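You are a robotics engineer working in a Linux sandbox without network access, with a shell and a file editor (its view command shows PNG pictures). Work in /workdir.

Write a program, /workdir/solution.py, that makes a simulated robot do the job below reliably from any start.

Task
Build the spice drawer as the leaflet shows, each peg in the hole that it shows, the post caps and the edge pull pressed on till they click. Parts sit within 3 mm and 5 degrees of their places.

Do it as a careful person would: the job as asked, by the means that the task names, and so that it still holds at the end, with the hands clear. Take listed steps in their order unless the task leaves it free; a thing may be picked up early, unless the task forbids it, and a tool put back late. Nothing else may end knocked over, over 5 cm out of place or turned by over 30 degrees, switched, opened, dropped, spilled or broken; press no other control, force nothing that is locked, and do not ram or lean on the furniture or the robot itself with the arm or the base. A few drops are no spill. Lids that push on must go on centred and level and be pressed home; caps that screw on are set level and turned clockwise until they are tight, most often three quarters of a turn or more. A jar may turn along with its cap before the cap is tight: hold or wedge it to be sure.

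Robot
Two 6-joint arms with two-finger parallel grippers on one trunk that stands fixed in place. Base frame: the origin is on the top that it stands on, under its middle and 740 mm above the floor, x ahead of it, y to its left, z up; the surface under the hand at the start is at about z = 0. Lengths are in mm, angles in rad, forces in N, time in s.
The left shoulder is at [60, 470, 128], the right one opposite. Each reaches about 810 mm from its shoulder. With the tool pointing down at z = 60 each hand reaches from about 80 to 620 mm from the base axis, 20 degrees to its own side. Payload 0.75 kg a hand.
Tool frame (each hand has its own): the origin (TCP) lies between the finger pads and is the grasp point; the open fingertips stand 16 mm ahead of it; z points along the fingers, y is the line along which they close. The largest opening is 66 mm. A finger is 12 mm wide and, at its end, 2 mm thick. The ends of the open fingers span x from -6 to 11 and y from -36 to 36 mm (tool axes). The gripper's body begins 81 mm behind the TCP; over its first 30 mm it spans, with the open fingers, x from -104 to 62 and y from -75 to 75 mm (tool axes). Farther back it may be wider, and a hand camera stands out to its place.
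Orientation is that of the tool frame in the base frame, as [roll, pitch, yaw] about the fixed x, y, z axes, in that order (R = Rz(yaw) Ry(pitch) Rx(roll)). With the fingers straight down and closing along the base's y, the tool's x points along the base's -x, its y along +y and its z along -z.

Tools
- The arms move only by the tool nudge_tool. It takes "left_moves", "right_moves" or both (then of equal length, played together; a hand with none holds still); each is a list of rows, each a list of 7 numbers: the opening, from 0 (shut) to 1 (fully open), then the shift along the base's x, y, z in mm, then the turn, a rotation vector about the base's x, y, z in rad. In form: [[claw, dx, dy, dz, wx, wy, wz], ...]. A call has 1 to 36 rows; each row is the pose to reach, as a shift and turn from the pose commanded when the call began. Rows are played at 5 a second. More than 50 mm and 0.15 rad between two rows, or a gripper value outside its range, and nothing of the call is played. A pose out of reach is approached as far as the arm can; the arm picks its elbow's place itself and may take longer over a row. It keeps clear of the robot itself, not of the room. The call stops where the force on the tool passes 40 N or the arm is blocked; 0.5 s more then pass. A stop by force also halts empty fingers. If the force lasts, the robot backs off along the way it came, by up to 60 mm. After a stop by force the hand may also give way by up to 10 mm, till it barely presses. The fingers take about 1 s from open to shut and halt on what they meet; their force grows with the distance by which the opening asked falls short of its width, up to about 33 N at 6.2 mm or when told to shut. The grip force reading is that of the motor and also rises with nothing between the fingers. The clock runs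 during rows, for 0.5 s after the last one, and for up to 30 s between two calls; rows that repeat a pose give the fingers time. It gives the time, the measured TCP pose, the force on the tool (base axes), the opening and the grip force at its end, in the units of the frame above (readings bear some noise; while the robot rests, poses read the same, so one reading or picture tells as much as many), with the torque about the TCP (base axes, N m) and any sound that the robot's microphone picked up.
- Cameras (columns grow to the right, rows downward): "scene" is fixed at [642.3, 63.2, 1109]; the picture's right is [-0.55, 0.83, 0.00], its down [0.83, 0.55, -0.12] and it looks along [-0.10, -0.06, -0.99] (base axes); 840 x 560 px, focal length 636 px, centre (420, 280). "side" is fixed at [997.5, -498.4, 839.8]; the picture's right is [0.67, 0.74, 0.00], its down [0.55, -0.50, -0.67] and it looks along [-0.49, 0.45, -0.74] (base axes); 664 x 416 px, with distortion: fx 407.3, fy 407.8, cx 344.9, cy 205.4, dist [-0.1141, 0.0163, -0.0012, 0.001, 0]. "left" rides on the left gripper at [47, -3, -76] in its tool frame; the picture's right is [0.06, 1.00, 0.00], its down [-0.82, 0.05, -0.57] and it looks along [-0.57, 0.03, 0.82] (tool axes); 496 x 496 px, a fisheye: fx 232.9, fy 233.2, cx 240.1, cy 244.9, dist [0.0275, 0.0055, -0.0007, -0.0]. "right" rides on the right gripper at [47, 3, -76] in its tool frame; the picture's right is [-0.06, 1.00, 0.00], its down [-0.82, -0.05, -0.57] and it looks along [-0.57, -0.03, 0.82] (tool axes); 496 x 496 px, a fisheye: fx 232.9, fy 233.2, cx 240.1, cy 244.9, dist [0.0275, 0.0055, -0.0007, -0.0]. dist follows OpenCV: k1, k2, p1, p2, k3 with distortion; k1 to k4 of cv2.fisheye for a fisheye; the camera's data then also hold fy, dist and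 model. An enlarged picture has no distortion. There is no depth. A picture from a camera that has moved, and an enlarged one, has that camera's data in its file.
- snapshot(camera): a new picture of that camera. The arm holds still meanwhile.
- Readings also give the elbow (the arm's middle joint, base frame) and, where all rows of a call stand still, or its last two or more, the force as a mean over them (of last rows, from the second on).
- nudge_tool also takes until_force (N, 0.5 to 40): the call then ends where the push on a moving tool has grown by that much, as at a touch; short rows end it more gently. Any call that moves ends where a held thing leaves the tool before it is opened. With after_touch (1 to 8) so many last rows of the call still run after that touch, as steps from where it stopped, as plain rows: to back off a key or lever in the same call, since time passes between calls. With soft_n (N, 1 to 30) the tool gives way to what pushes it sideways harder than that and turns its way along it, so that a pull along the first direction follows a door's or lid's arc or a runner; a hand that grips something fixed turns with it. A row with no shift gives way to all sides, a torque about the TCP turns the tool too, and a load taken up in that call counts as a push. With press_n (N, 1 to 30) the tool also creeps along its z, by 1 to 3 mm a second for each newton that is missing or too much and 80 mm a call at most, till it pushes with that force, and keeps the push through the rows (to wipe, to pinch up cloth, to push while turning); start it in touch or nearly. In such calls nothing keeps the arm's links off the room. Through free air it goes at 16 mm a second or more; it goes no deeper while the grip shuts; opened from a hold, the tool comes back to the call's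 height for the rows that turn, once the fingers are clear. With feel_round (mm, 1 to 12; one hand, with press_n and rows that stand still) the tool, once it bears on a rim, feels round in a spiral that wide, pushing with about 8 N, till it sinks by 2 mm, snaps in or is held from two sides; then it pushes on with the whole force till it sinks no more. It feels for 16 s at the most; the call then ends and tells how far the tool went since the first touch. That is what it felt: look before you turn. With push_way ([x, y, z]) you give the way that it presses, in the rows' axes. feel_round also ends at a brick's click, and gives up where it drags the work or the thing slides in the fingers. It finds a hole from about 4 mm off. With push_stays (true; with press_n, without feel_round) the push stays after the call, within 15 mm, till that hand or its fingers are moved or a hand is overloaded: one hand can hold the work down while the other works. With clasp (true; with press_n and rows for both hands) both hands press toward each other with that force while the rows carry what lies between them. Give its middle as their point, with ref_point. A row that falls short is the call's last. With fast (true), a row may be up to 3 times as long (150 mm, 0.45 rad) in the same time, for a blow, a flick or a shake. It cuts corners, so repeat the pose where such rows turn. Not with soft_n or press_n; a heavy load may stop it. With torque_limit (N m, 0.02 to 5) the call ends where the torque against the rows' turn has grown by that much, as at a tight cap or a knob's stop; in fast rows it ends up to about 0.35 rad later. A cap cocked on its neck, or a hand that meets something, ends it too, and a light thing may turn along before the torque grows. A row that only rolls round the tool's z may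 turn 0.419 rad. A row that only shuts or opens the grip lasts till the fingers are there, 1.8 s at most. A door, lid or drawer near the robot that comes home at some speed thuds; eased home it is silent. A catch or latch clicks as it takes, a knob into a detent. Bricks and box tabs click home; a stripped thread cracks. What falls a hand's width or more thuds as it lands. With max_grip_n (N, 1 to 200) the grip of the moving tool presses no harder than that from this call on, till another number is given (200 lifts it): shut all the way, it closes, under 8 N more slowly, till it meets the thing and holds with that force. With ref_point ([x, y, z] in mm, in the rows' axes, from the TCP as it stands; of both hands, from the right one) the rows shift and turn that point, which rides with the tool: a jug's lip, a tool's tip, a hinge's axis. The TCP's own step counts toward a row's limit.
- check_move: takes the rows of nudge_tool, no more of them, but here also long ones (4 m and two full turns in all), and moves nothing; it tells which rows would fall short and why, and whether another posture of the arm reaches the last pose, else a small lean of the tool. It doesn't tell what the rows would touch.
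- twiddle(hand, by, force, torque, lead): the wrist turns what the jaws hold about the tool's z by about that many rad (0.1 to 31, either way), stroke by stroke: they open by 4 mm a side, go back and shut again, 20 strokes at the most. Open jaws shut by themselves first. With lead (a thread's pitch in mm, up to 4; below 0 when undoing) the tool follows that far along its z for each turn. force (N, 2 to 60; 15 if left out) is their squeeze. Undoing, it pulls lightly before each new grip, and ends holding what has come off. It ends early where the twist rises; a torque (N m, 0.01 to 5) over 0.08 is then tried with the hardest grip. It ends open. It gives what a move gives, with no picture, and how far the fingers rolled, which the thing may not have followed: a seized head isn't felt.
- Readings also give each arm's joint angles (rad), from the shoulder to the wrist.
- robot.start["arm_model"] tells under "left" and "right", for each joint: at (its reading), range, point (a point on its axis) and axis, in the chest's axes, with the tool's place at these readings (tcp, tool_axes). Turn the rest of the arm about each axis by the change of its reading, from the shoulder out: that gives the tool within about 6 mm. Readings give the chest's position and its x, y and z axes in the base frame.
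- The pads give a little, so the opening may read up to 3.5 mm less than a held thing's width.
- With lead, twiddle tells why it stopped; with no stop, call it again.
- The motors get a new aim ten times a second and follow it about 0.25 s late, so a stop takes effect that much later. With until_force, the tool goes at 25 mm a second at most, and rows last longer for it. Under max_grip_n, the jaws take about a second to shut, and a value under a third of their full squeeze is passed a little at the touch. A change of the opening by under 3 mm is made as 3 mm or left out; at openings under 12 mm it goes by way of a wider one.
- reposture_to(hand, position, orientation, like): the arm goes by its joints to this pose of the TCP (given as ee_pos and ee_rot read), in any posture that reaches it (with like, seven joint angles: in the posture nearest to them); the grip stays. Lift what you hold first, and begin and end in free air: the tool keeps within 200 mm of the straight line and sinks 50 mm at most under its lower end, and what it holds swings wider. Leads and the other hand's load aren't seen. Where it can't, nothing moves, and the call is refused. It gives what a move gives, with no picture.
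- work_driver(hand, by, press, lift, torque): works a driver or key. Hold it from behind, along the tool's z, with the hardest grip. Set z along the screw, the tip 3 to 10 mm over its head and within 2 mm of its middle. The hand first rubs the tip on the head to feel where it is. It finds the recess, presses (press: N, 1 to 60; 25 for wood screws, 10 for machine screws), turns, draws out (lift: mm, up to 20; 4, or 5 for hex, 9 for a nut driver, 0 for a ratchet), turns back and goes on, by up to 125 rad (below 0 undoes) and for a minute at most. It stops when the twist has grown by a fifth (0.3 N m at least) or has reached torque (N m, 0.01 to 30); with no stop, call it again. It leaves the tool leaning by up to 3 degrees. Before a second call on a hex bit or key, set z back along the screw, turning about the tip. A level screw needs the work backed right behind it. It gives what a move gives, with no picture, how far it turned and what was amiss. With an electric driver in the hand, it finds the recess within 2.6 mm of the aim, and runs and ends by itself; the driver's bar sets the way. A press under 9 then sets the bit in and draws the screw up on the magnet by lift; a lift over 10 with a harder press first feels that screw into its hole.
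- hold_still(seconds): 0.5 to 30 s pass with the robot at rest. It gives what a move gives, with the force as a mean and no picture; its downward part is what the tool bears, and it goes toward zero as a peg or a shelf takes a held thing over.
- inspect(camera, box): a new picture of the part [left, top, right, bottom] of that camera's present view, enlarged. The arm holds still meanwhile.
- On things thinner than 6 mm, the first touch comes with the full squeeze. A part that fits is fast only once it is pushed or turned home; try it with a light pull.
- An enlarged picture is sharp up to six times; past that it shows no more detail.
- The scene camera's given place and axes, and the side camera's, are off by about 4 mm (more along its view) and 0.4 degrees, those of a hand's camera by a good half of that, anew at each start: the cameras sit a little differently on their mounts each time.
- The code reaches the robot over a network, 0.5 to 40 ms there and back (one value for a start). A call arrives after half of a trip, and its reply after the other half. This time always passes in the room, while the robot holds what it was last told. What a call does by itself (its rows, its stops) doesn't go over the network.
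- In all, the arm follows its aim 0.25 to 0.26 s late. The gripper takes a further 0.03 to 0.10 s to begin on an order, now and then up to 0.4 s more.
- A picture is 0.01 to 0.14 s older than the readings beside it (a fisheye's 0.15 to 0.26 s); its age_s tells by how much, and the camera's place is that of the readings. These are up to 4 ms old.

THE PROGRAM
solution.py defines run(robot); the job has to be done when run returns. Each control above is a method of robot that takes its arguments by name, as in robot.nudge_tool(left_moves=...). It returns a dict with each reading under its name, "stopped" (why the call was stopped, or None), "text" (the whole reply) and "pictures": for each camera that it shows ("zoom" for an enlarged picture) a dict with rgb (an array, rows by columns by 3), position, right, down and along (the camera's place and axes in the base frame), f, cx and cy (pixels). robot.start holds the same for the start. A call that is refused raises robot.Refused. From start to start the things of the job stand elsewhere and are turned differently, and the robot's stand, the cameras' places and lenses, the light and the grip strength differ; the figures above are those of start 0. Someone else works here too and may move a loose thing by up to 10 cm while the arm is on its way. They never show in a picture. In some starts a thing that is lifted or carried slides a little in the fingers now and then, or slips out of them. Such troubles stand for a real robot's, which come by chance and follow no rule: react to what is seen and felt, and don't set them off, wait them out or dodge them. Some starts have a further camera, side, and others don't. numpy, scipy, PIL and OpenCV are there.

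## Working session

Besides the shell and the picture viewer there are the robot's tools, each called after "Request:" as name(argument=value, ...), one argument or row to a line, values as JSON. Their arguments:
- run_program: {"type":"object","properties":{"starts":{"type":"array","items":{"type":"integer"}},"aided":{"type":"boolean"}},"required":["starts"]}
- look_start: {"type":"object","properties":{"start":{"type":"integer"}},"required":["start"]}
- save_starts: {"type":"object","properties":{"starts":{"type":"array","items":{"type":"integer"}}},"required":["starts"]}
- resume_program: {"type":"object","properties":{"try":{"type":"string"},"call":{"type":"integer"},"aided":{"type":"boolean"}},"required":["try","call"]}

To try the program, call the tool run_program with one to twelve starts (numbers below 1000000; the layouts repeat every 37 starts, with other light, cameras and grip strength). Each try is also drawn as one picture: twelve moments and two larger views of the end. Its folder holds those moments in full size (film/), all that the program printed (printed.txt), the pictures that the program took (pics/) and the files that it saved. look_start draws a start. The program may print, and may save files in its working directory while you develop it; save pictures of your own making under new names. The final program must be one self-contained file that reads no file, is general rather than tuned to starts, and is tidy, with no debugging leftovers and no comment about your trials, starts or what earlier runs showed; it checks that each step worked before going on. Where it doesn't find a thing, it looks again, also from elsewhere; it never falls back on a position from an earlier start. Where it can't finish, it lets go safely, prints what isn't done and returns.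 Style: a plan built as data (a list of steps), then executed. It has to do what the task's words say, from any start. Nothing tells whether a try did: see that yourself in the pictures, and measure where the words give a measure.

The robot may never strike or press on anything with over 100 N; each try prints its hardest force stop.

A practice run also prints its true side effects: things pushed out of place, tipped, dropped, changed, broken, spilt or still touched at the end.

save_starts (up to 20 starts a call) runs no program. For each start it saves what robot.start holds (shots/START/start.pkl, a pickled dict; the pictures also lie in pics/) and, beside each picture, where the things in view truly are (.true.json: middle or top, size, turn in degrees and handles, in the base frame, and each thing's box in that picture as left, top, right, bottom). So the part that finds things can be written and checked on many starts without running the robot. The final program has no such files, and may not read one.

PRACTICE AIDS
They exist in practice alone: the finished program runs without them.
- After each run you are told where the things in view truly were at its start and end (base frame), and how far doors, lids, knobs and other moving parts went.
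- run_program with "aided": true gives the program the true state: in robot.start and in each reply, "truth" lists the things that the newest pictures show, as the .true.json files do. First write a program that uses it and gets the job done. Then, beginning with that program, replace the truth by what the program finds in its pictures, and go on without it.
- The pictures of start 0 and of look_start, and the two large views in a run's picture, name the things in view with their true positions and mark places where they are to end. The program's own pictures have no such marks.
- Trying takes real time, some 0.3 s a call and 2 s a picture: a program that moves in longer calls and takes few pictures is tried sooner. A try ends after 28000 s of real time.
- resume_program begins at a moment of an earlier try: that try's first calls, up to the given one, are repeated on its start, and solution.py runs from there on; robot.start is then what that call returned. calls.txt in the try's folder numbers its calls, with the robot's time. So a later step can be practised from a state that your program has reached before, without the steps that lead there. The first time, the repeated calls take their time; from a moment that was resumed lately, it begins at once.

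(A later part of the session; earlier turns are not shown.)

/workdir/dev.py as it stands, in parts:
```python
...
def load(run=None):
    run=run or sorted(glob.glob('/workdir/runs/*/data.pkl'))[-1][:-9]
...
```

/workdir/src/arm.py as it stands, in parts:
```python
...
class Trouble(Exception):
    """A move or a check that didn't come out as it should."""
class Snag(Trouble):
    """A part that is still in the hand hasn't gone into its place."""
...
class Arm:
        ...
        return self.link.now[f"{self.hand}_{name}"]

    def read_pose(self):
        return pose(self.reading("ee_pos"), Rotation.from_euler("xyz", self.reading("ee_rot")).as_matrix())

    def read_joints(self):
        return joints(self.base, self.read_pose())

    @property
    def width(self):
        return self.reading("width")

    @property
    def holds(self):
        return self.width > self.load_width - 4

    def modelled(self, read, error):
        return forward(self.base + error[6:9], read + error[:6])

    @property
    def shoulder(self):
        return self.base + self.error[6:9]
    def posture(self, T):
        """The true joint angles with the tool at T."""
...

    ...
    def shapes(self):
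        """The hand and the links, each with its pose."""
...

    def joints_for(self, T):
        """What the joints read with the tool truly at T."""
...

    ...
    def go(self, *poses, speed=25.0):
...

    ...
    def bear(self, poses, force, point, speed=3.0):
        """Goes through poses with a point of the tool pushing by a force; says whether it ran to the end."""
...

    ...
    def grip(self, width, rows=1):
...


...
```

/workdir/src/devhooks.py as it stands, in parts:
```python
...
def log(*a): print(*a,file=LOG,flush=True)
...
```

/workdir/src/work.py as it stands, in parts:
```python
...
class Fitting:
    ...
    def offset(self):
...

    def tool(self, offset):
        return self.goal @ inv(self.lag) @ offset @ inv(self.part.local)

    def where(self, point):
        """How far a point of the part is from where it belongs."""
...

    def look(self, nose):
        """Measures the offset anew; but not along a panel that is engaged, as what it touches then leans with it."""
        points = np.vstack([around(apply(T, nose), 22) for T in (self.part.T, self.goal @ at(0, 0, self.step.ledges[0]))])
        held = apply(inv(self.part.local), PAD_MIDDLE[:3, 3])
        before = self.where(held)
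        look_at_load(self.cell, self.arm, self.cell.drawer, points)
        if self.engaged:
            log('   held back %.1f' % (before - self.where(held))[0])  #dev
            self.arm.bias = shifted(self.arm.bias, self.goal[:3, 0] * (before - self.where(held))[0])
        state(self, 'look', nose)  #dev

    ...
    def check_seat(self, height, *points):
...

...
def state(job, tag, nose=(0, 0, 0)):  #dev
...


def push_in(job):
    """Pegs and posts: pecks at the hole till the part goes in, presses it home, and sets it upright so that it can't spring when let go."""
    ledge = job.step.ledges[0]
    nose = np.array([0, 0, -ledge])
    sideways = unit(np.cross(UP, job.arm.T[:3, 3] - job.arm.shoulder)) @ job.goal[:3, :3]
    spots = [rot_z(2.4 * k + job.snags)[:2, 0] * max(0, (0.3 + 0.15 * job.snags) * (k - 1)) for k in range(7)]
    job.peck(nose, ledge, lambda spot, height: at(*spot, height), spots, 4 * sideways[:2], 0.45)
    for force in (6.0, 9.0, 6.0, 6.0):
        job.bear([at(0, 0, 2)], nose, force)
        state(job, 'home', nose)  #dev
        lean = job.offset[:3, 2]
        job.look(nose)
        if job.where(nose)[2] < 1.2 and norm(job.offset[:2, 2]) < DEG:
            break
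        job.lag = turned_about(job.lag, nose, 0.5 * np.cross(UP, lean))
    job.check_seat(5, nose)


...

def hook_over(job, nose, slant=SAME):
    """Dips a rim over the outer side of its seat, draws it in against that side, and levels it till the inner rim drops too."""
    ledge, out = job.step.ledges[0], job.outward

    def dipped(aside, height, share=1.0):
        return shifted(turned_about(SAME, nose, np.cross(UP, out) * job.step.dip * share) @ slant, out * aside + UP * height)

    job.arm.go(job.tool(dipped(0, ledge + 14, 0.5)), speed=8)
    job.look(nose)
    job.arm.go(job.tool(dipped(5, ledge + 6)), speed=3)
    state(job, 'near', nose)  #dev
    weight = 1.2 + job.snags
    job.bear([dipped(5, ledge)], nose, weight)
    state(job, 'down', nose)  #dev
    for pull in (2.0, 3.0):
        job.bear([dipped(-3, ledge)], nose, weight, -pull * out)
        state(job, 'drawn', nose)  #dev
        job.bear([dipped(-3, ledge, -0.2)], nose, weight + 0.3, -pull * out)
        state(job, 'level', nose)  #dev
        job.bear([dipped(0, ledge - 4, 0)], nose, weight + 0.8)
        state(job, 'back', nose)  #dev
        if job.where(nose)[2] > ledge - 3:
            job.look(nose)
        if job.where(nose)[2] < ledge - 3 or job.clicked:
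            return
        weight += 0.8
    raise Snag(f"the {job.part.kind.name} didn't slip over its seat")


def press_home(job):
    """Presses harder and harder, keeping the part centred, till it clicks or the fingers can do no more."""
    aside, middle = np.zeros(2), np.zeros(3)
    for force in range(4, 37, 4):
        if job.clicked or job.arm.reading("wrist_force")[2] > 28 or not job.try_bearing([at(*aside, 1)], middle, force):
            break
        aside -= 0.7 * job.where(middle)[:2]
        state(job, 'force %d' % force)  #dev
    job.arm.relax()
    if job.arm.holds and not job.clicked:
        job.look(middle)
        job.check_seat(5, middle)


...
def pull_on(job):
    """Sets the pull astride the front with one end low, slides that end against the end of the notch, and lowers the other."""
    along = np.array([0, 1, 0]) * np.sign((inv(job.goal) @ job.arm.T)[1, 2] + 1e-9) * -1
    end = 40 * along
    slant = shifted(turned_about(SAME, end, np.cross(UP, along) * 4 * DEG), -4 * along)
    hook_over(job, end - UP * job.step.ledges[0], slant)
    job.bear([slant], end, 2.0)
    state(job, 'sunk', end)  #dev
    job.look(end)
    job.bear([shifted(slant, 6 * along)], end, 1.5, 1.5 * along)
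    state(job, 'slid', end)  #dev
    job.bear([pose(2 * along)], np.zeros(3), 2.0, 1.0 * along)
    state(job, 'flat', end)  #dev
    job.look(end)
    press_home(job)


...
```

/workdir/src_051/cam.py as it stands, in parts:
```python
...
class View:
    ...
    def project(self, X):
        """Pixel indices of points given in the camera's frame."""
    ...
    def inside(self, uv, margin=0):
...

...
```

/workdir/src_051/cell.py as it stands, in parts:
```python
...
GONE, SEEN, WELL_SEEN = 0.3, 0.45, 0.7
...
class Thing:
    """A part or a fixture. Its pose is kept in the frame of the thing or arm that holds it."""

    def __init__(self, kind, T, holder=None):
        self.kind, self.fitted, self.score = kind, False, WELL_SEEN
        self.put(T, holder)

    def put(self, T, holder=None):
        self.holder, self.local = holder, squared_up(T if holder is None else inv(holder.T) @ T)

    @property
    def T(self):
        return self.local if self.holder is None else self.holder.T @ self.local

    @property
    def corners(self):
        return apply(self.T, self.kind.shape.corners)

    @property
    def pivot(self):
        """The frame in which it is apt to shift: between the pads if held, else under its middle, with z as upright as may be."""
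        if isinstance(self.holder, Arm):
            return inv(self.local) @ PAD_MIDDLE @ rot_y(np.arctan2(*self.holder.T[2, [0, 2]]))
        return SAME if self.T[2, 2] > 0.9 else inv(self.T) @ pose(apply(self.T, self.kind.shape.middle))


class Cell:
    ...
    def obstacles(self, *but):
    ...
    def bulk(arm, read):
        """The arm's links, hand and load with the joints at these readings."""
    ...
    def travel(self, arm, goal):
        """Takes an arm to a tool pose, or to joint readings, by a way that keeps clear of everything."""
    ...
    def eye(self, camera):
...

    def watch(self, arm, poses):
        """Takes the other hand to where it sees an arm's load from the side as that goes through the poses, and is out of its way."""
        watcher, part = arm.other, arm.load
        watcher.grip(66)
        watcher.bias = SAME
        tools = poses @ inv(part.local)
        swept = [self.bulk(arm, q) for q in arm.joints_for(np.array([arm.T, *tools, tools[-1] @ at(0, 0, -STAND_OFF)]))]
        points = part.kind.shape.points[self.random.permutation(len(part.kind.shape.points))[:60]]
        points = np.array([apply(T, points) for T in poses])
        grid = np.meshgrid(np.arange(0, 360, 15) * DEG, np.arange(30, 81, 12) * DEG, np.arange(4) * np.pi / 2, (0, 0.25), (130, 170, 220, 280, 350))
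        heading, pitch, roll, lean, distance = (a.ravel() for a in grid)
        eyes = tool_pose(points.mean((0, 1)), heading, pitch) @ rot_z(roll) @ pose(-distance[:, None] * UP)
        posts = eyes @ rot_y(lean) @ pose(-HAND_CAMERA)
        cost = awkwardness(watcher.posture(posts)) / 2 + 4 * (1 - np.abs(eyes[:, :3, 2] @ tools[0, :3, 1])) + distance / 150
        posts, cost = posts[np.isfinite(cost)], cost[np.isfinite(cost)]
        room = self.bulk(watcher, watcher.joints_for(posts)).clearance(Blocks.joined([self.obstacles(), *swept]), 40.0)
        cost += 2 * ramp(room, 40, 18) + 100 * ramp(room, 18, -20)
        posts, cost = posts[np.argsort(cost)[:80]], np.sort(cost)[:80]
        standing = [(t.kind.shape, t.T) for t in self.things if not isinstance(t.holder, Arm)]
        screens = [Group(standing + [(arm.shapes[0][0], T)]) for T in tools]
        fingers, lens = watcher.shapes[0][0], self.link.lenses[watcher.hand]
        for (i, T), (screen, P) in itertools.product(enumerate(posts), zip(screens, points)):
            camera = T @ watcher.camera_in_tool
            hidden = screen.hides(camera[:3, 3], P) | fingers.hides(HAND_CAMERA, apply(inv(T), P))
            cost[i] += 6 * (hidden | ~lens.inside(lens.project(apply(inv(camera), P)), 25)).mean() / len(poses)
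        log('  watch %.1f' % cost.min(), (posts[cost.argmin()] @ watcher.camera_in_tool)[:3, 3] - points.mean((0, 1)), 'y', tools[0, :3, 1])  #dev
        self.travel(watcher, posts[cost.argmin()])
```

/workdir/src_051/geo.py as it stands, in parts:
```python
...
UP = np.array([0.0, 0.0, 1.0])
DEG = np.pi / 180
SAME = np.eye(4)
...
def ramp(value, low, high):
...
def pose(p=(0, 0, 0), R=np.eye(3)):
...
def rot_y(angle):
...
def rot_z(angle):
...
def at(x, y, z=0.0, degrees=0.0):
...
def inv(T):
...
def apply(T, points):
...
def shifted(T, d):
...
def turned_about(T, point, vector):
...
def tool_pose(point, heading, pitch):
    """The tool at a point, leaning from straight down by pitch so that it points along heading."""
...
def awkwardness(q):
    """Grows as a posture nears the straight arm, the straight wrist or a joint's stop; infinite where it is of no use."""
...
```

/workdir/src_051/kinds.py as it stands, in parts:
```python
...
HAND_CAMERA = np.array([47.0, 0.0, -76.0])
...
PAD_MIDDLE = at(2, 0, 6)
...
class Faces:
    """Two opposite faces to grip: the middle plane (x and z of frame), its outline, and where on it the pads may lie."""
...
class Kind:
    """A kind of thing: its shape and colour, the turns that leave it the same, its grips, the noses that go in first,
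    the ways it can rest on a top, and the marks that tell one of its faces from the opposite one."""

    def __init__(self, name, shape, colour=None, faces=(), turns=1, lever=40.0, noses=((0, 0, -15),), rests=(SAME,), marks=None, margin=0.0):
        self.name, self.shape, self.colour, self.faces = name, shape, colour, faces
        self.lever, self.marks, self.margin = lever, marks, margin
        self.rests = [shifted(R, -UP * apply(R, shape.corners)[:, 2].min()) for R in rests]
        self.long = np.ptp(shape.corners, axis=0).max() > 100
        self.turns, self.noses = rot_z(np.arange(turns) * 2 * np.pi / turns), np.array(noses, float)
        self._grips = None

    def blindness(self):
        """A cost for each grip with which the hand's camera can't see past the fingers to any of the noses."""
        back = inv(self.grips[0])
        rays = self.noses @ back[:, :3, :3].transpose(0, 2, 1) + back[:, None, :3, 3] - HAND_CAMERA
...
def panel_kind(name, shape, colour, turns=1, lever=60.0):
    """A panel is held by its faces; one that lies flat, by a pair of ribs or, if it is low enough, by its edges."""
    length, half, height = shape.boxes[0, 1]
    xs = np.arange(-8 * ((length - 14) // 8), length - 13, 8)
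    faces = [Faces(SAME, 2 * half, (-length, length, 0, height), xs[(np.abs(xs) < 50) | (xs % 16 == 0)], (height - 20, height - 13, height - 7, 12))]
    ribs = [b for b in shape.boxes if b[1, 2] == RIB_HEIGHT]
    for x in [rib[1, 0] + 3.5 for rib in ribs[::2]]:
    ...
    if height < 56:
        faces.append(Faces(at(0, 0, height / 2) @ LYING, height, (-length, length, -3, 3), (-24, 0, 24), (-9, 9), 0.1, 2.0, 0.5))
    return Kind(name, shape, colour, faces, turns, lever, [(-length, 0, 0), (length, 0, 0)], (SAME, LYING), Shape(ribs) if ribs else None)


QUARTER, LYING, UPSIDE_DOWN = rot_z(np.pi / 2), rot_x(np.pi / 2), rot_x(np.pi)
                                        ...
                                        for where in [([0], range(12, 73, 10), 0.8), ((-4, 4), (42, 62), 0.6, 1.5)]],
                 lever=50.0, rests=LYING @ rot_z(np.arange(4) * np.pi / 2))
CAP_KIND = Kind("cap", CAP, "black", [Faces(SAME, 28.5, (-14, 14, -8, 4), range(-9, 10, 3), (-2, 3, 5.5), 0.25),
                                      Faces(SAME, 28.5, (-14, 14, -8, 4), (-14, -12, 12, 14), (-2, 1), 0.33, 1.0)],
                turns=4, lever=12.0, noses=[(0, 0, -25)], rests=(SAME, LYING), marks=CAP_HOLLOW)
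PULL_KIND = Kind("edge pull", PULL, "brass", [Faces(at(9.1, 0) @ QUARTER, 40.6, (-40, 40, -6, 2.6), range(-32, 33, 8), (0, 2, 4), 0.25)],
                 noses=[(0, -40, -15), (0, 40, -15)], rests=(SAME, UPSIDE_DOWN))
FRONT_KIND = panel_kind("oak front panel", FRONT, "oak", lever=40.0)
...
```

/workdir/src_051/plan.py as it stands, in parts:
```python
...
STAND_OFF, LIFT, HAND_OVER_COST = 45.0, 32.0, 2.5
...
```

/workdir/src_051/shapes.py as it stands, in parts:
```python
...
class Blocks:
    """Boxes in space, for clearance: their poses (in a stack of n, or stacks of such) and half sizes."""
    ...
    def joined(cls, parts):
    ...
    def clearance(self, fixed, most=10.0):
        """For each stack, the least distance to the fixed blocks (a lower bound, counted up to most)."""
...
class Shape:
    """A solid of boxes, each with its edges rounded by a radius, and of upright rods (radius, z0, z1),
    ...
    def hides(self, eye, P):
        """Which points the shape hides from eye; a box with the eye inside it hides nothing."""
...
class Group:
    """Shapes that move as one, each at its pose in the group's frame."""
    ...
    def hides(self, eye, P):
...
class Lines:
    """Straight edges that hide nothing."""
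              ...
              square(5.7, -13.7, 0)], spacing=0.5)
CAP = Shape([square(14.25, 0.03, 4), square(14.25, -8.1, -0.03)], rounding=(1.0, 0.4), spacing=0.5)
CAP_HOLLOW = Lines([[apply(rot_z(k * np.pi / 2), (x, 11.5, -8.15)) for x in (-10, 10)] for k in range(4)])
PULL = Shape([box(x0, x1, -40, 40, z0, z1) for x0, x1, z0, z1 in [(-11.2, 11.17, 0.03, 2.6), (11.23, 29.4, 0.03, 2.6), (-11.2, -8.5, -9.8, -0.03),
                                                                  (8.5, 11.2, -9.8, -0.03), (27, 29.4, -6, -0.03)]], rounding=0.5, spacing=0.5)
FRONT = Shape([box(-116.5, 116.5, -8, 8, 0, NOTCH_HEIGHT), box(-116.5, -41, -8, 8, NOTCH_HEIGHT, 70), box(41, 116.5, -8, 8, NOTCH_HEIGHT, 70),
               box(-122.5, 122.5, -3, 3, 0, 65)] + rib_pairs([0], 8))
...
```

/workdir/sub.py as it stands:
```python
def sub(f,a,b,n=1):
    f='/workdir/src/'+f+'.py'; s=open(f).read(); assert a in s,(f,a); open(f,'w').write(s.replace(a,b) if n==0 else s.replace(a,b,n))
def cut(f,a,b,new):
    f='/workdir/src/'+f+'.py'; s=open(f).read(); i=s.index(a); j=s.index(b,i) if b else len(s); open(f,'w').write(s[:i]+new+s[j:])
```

```bash
cd /workdir; python3 - <<'E'
import sys; sys.path.insert(0,'/workdir')
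from sub import *
sub('work','''        lean = job.offset[:3, 2]
''','',1)
sub('work','''        job.lag = turned_about(job.lag, nose, 0.5 * np.cross(UP, lean))
''','''        job.lag = shifted(job.lag, 0.6 * job.where(job.held) * (1, 1, 0))
''',1)
sub('work','''    def tool(self, offset):''','''    @property
    def held(self):
        """The point of the part that lies between the pads."""
        return apply(inv(self.part.local), PAD_MIDDLE[:3, 3])

    def tool(self, offset):''',1)
sub('work','''        held = apply(inv(self.part.local), PAD_MIDDLE[:3, 3])
        before = self.where(held)
''','''        held = self.held
        before = self.where(held)
''',1)
cut('work','def hook_over','def press_home','''def hook_over(job, nose, slant=SAME):
    """Dips a rim over the outer side of its seat, draws it in against that side, and levels it till the inner rim drops too."""
    ledge, out = job.step.ledges[0], job.outward

    def dipped(aside, height, share=1.0):
        return shifted(turned_about(SAME, nose, np.cross(UP, out) * job.step.dip * share) @ slant, out * aside + UP * height)

    job.arm.go(job.tool(dipped(0, ledge + 14, 0.5)), speed=8)
    job.look(nose)
    job.arm.go(job.tool(dipped(5, ledge + 6)), speed=3)
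    state(job, 'near', nose)  #dev
    for weight in 1.2 + job.snags + 0.8 * np.arange(3):
        job.bear([dipped(5, ledge)], nose, weight)
        state(job, 'down', nose)  #dev
        if job.where(nose)[2] < 11:
            break
    for pull in (2.0, 3.0):
        for share, more in ((1, 0), (-0.2, 0.3)):
            job.bear([dipped(-3, ledge, share)], nose, weight + more, -pull * out)
            state(job, 'drawn' if share == 1 else 'level', nose)  #dev
            if job.where(nose) @ out < -10:
                raise Snag(f"the {job.part.kind.name} slipped off its seat")
        job.bear([dipped(0, ledge - 4, 0)], nose, weight + 0.8)
        state(job, 'back', nose)  #dev
        if job.where(nose)[2] > ledge - 3:
            job.look(nose)
        if job.where(nose)[2] < ledge - 3 or job.clicked:
            return
        weight += 0.8
    raise Snag(f"the {job.part.kind.name} didn't slip over its seat")


''')
sub('work','''        if job.where(nose)[2] < 11:
''','''        if job.where(nose)[2] < ledge + job.step.dip / DEG / 5:
''',1)
sub('work','''    job.look(end)
    press_home(job)''','''    job.look(end)
    job.check_seat(job.step.ledges[0] - 2, end, -end)
    press_home(job)''',1)
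E
grep -h -A1 "   flat " runs/051*/log.txt runs/041*/log.txt | grep -v "^--" | grep flat | sed -E 's/ +/ /g' | cut -c1-60 | paste - - ; grep -h -A2 "   flat " runs/051*/log.txt | grep "  look" | sed -E 's/ +/ /g' | cut -c1-60 | paste - -
```

```text
 flat [-0.2 0.9 1.2] tilt [-0.2 0.1 -0.1] F [-3.5 -0.4 1.9] 	 flat [ 0.1 -0.7 1.1] tilt [ 0.4 -0. 0.2] F [-3.4 -0.2 2. ] 
 flat [-11. 4.4 6. ] tilt [0.8 0.5 1.2] F [-9.2 -1.9 6.1] ca	 flat [-1.2 -1.1 1. ] tilt [0.2 0.2 0.2] F [-2.5 1.5 0.9] ca
 flat [-0.4 -0.4 1.1] tilt [ 0.5 -0. -0. ] F [-2.8 0.3 0.4] 	 flat [-0.4 -1. 0.6] tilt [0.4 0.1 0.1] F [-4.6 -0.2 1.7] ca
 flat [ 0.3 -1.5 1. ] tilt [ 0.3 -0.3 -0.2] F [-2.2 0.4 0.7]	 flat [-0.3 -0.9 0.6] tilt [ 0.1 -0.2 -0.1] F [-4.2 0.5 2.5]
 flat [-0.3 -1.1 1.4] tilt [ 0.3 0. -0.1] F [-2.6 -0.3 0.9] 	 flat [-0.6 -1.7 0.8] tilt [0.1 0.2 0.1] F [-5.6 -2.5 2.2] c
 flat [ 0.1 -1. 1.1] tilt [ 0.1 -0.1 0.1] F [-5.3 -1.1 1.3] 	 flat [ 0.1 -1.4 1. ] tilt [0.3 0. 0.5] F [-4.6 -0.8 1.4] ca
 flat [0.3 0.6 2. ] tilt [-0.1 -0.2 0.1] F [-2.3 0.1 2.3] ca	 flat [-0.3 -1.1 1.1] tilt [0.4 0.2 0.4] F [-2.7 0.9 0.9] ca
 flat [-0.1 -1.1 0.8] tilt [ 0.3 0.2 -0.1] F [-4.7 -0.4 0.6]	
 look [0.4 0.6 0.6] tilt [-0.1 0.2 -0.1] F [-3.5 -0.4 1.9] c	 look [ 0.7 -1.2 0.2] tilt [1.8 0.1 0.2] F [-3.4 -0.2 2. ] c
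 look [-11.3 4.4 5.7] tilt [2.4 0.3 1. ] F [-9.2 -1.9 6.1] c	 look [ 0.3 -0.5 0.5] tilt [0.4 0. 0.2] F [-2.5 1.5 0.9] cal
 look [ 0.6 -0.1 0.1] tilt [0.6 0.2 0.1] F [-2.8 0.3 0.4] ca	 look [-0. -1. 0.6] tilt [ 0.3 0.1 -0.2] F [-4.6 -0.2 1.7] c
 look [ 0. -0.9 1.3] tilt [ 0.2 -0.3 -0.1] F [-2.2 0.4 0.7] 	 look [ 0.3 -0.7 0.3] tilt [ 0.2 -0.4 -0.1] F [-4.2 0.5 2.5]
 look [ 0.2 -0.8 1.2] tilt [ 0.1 -0.1 -0.1] F [-2.6 -0.3 0.9	
```

```bash
cd /workdir; python3 - <<'E'
import sys; sys.path.insert(0,'/workdir')
from sub import *
sub('work','job.where(nose)[2] < ledge + job.step.dip / DEG / 5:','job.where(nose)[2] < ledge + 1.2:',1)

# shapes: marks
sub('shapes','''CAP = Shape(''','''POST_SLOTS = Lines([[(x, y, z) for z in (3, 77)] for lip in (-3.5, 3.5) for x, y in ((-11.05, lip), (lip, 11.05))])
CAP = Shape(''',1)
sub('shapes','''FRONT = Shape(''','''PULL_SEAM = Lines([[(x, y, z) for y in (-37, 37)] for x, z in ((11.2, 2.65), (8.5, -9.85), (11.2, -9.85))])
FRONT = Shape(''',1)

# kinds
sub('kinds','''    the ways it can rest on a top, and the marks that tell one of its faces from the opposite one."""

    def __init__(self, name, shape, colour=None, faces=(), turns=1, lever=40.0, noses=((0, 0, -15),), rests=(SAME,), marks=None, margin=0.0):
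        self.name, self.shape, self.colour, self.faces = name, shape, colour, faces
        self.lever, self.marks, self.margin = lever, marks, margin
''','''    the ways it can rest on a top (the best first), and the twins, turns that change its look by no more than some marks."""

    def __init__(self, name, shape, colour=None, faces=(), turns=1, lever=40.0, noses=((0, 0, -15),), rests=(SAME,), twins=(), marks=None, margin=0.0):
        self.name, self.shape, self.colour, self.faces = name, shape, colour, faces
        self.lever, self.twins, self.marks, self.margin = lever, twins, marks, margin
''',1)
sub('kinds','''        self.long = np.ptp(shape.corners, axis=0).max() > 100
''','''        self.size = np.ptp(shape.corners, axis=0)
        self.long = self.size.max() > 100
''',1)
sub('kinds','''    return Kind(name, shape, colour, faces, turns, lever, [(-length, 0, 0), (length, 0, 0)], (SAME, LYING), Shape(ribs) if ribs else None)

''','''    rests = [SAME, LYING, inv(LYING)][:3 if ribs else 2]
    return Kind(name, shape, colour, faces, turns, lever, [(-length, 0, 0), (length, 0, 0)], rests[::-1] if height < 56 else rests,
                half_turns((0, 0, height / 2)) if ribs else (), Shape(ribs) if ribs else None)


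def half_turns(point):
    return [turned_about(SAME, point, np.pi * axis) for axis in np.eye(3)]

''',1)
sub('kinds','''rests=LYING @ rot_z(np.arange(4) * np.pi / 2))''','''rests=LYING @ rot_z(np.arange(4) * np.pi / 2), twins=rot_z(np.arange(1, 4) * np.pi / 2), marks=POST_SLOTS)''',1)
sub('kinds','''(-14, -12, 12, 14), (-2, 1), 0.33, 1.0)],
                turns=4, lever=12.0, noses=[(0, 0, -25)], rests=(SAME, LYING), marks=CAP_HOLLOW)''','''(-14, -12, 12, 14), (-2, 1), 0.33, 1.0),
                                      Faces(SAME, 28.5, (-14, 14, -8, 4), range(-6, 7, 3), (-9.5, -7), 0.25, 0.5)],
                turns=4, lever=12.0, noses=[(0, 0, -25)], rests=(SAME, LYING), twins=half_turns(CAP.middle)[:1], marks=CAP_HOLLOW)''',1)
sub('kinds','''[Faces(at(9.1, 0) @ QUARTER, 40.6, (-40, 40, -6, 2.6), range(-32, 33, 8), (0, 2, 4), 0.25)],
                 noses=[(0, -40, -15), (0, 40, -15)], rests=(SAME, UPSIDE_DOWN))''','''[Faces(at(9.1, 0) @ QUARTER, 40.6, (-40, 40, -6, 2.6), range(-32, 33, 8), zs, 0.25, cost)
                                              for zs, cost in (((0, 2, 4), 0), ((-9.5, -7.5), 0.5))],
                 noses=[(0, -40, -15), (0, 40, -15)], rests=(SAME, UPSIDE_DOWN), twins=half_turns(PULL.middle), marks=PULL_SEAM)''',1)

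# cell
sub('cell','''    """A part or a fixture. Its pose is kept in the frame of the thing or arm that holds it."""
''','''    """A part or a fixture. Its pose is kept in the frame of the thing or arm that holds it.
    A part has strayed if it was found away from its place; glimpse is then the picture that showed it, till it has been sized up."""
''',1)
sub('cell','''self.kind, self.fitted, self.score = kind, False, WELL_SEEN''','''self.kind, self.fitted, self.score, self.strayed, self.glimpse = kind, False, WELL_SEEN, False, None''',1)
cut('cell','    def watch(self, arm, poses):',None,'''    def watch(self, arm, poses):
        """Takes the other hand to where it sees an arm's load from the side as that goes through the poses, and is out of its way."""
        tools = poses @ inv(arm.load.local)
        swept = [self.bulk(arm, q) for q in arm.joints_for(np.array([arm.T, *tools, tools[-1] @ at(0, 0, -STAND_OFF)]))]
        self.look_on(arm.other, arm.load, poses, tools[0, :3, 1], swept, [[(arm.shapes[0][0], T)] for T in tools])

    def look_on(self, watcher, part, poses, way, swept=(), hands=((),)):
        """Takes a hand to where it sees a part in each of the poses, as far as may be along a way or against it.
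        It keeps off the swept blocks and looks past the hand that goes with each pose."""
        watcher.grip(66)
        watcher.bias = SAME
        points = part.kind.shape.points[self.random.permutation(len(part.kind.shape.points))[:60]]
        points = np.array([apply(T, points) for T in poses])
        grid = np.meshgrid(np.arange(0, 360, 15) * DEG, np.arange(30, 81, 12) * DEG, np.arange(4) * np.pi / 2, (0, 0.25), (130, 170, 220, 280, 350))
        heading, pitch, roll, lean, distance = (a.ravel() for a in grid)
        eyes = tool_pose(points.mean((0, 1)), heading, pitch) @ rot_z(roll) @ pose(-distance[:, None] * UP)
        posts = eyes @ rot_y(lean) @ pose(-HAND_CAMERA)
        cost = awkwardness(watcher.posture(posts)) / 2 + 4 * (1 - np.abs(eyes[:, :3, 2] @ way)) + distance / 150
        if np.isinf(cost.min()):
            raise Trouble(f"the {watcher.hand} hand can't get a look at the {part.kind.name}")
        posts, cost = posts[np.isfinite(cost)], cost[np.isfinite(cost)]
        room = self.bulk(watcher, watcher.joints_for(posts)).clearance(Blocks.joined([self.obstacles(), *swept]), 40.0)
        cost += 2 * ramp(room, 40, 18) + 100 * ramp(room, 18, -20)
        posts, cost = posts[np.argsort(cost)[:80]], np.sort(cost)[:80]
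        standing = [(t.kind.shape, t.T) for t in self.things if t is not part and not isinstance(t.holder, Arm)]
        screens = [Group(standing + list(hand)) for hand in hands]
        fingers, lens = watcher.shapes[0][0], self.link.lenses[watcher.hand]
        for (i, T), (screen, P) in itertools.product(enumerate(posts), zip(screens, points)):
            camera = T @ watcher.camera_in_tool
            hidden = screen.hides(camera[:3, 3], P) | fingers.hides(HAND_CAMERA, apply(inv(T), P))
            cost[i] += 6 * (hidden | ~lens.inside(lens.project(apply(inv(camera), P)), 25)).mean() / len(poses)
        log('  watch %.1f' % cost.min(), (posts[cost.argmin()] @ watcher.camera_in_tool)[:3, 3] - points.mean((0, 1)), 'y', way)  #dev
        self.travel(watcher, posts[cost.argmin()])
''')
E
grep -n "def box_round" -A16 src/cam.py; grep -n "^def around" -A4 src/*.py; grep -n "^def tool_pose" -A6 src/geo.py;  grep -n "^def gap" -A5 src/geo.py; grep -n "self.middle\|self.corners =\|self.bounds =" src/shapes.py
```

```text
76:    def box_round(self, camera, points, most=6.0):
77-        """The box to enlarge so as to see the points."""
78-        uv = self.project(apply(inv(camera), points))
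79-        size = np.array([self.width, self.height], float)
80-        half = size / 2 * np.clip(1.15 * (np.ptp(uv, axis=0) / size).max(), 1 / most, 1)
81-        middle = np.clip((uv.min(0) + uv.max(0)) / 2, half, size - half)
82-        return np.r_[middle - half, middle + half]
83-
84-
85-def sample(image, uv):
86-    """Values of an image at pixel indices of any shape."""
87-    flat = np.asarray(uv, np.float32).reshape(-1, 2)
88-    count = len(flat)
89-    flat = np.vstack([flat, np.zeros((-count % 512 or (512 if count == 0 else 0), 2), np.float32)]).reshape(-1, 512, 2)
90-    out = cv2.remap(image, flat, None, cv2.INTER_LINEAR, borderMode=cv2.BORDER_REPLICATE)
91-    return out.reshape((-1,) + image.shape[2:])[:count].reshape(np.shape(uv)[:-1] + image.shape[2:])
92-
src/shapes.py:17:def around(point, size):
src/shapes.py-18-    return np.asarray(point) + corners_of(square(size, -size, size))
src/shapes.py-19-
src/shapes.py-20-
src/shapes.py-21-class Blocks:
110:def tool_pose(point, heading, pitch):
111-    """The tool at a point, leaning from straight down by pitch so that it points along heading."""
112-    return pose(point) @ rot_z(heading) @ rot_y(np.pi - np.asarray(pitch))
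113-
114-
115-# ---------------------------------------------------------------- arm kinematics
116-
100:def gap(A, B):
101-    """Distance and angle between two poses."""
102-    return norm(A[:3, 3] - B[:3, 3]), norm(turn_vector(A[:3, :3].T @ B[:3, :3]))
103-
104-
105-def blend(A, B, s):
85:        self.blocks, self.bounds = Blocks.of(solids), np.array([solids.min((0, 1)), solids.max((0, 1))])
89:        self.corners, self.middle = np.vstack(self.hulls), self.bounds.mean(0)
153:        self.corners = np.vstack(self.hulls)
154:        self.middle = (self.corners.min(0) + self.corners.max(0)) / 2
```

```bash
cd /workdir && wc -l src/*.py && cat bd.sh && cat exp/run.py && ls exp runs | head -80
```

```text
   262 src/arm.py
    98 src/cam.py
   204 src/carry.py
   273 src/cell.py
    79 src/devhooks.py
   125 src/find.py
   214 src/fit.py
   162 src/geo.py
   136 src/kinds.py
   122 src/main.py
   151 src/plan.py
   213 src/shapes.py
   229 src/survey.py
   511 src/work.py
  2779 total
#!/bin/bash
# dev build: bd.sh RUNFILE [RESUME_PKL] [LAST]
cd /workdir; { cat src/{geo,cam,shapes,fit,find,kinds,plan,arm,cell,survey,carry,work,main,devhooks}.py; echo "RESUME='$2'; LAST=${3:-99}"; cat exp/$1.py; } > solution.py; python3 -m py_compile solution.py

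def run(robot):
    try:
        if RESUME: cell,extra=restore(robot,RESUME); holes,first=extra['holes'],extra['next']
        else:
            cell=Cell(robot); holes=take_stock(cell); first=0; checkpoint(cell,'00',holes=holes,next=0)
            log('holes',holes); log('things',*[(t.kind.name,apply(t.T,t.kind.shape.middle)) for t in cell.things if t.kind in (PEG_KIND,FRONT_KIND)])
        steps=plan(holes)
        for step in steps[:first]:
            if isinstance(step,Step): step.part=min([t for t in cell.things if t.kind is step.kind and t.fitted],key=lambda t:gap(t.local,step.place)[0])
            else: step.done=True
        def first_undone(): return next((i for i,s in enumerate(steps) if not s.done),99)
        for _ in range(30):
            i=first_undone()
            if i>=LAST: break
            log('STEP',i,steps[i])
            insist(cell,advance,steps)
            checkpoint(cell,'%02d'%first_undone(),holes=holes,next=first_undone())
        print('reached',first_undone())
    except Exception: log(traceback.format_exc()); print(traceback.format_exc()[-300:])
    pickle.dump(MISSES,open('misses.pkl','wb'))
exp:
base.py
c1.py
drag.py
e1.py
e2.py
e3.py
e4.py
e5.py
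e6.py
e7.py
e8.py
e9.py
f1.py
f2.py
p1.py
pop.py
probe.py
r1.py
r2.py
r3.py
r4.py
run.py
run2.py
s1.py
slide.py

runs:
003_start5
004_start5
005_start2
005_start5
006_start2
007_start2
008_start2
009_start2
010_start2
011_start2
012_start2
013_start2
014_start2
015_start2
016_start2
017_start2
018_start0
018_start1
018_start13
018_start20
018_start21
018_start23
018_start29
018_start3
018_start35
018_start36
018_start4
018_start8
019_start6
020_start0
021_start0
021_start5
022_start0
022_start13
022_start5
023_start0
024_start0
025_start0
026_start0
027_start1
027_start2
028_start2
029_start38
029_start39
029_start40
029_start41
030_start39
030_start40
030_start41
031_start41
032_start41
033_start41
```

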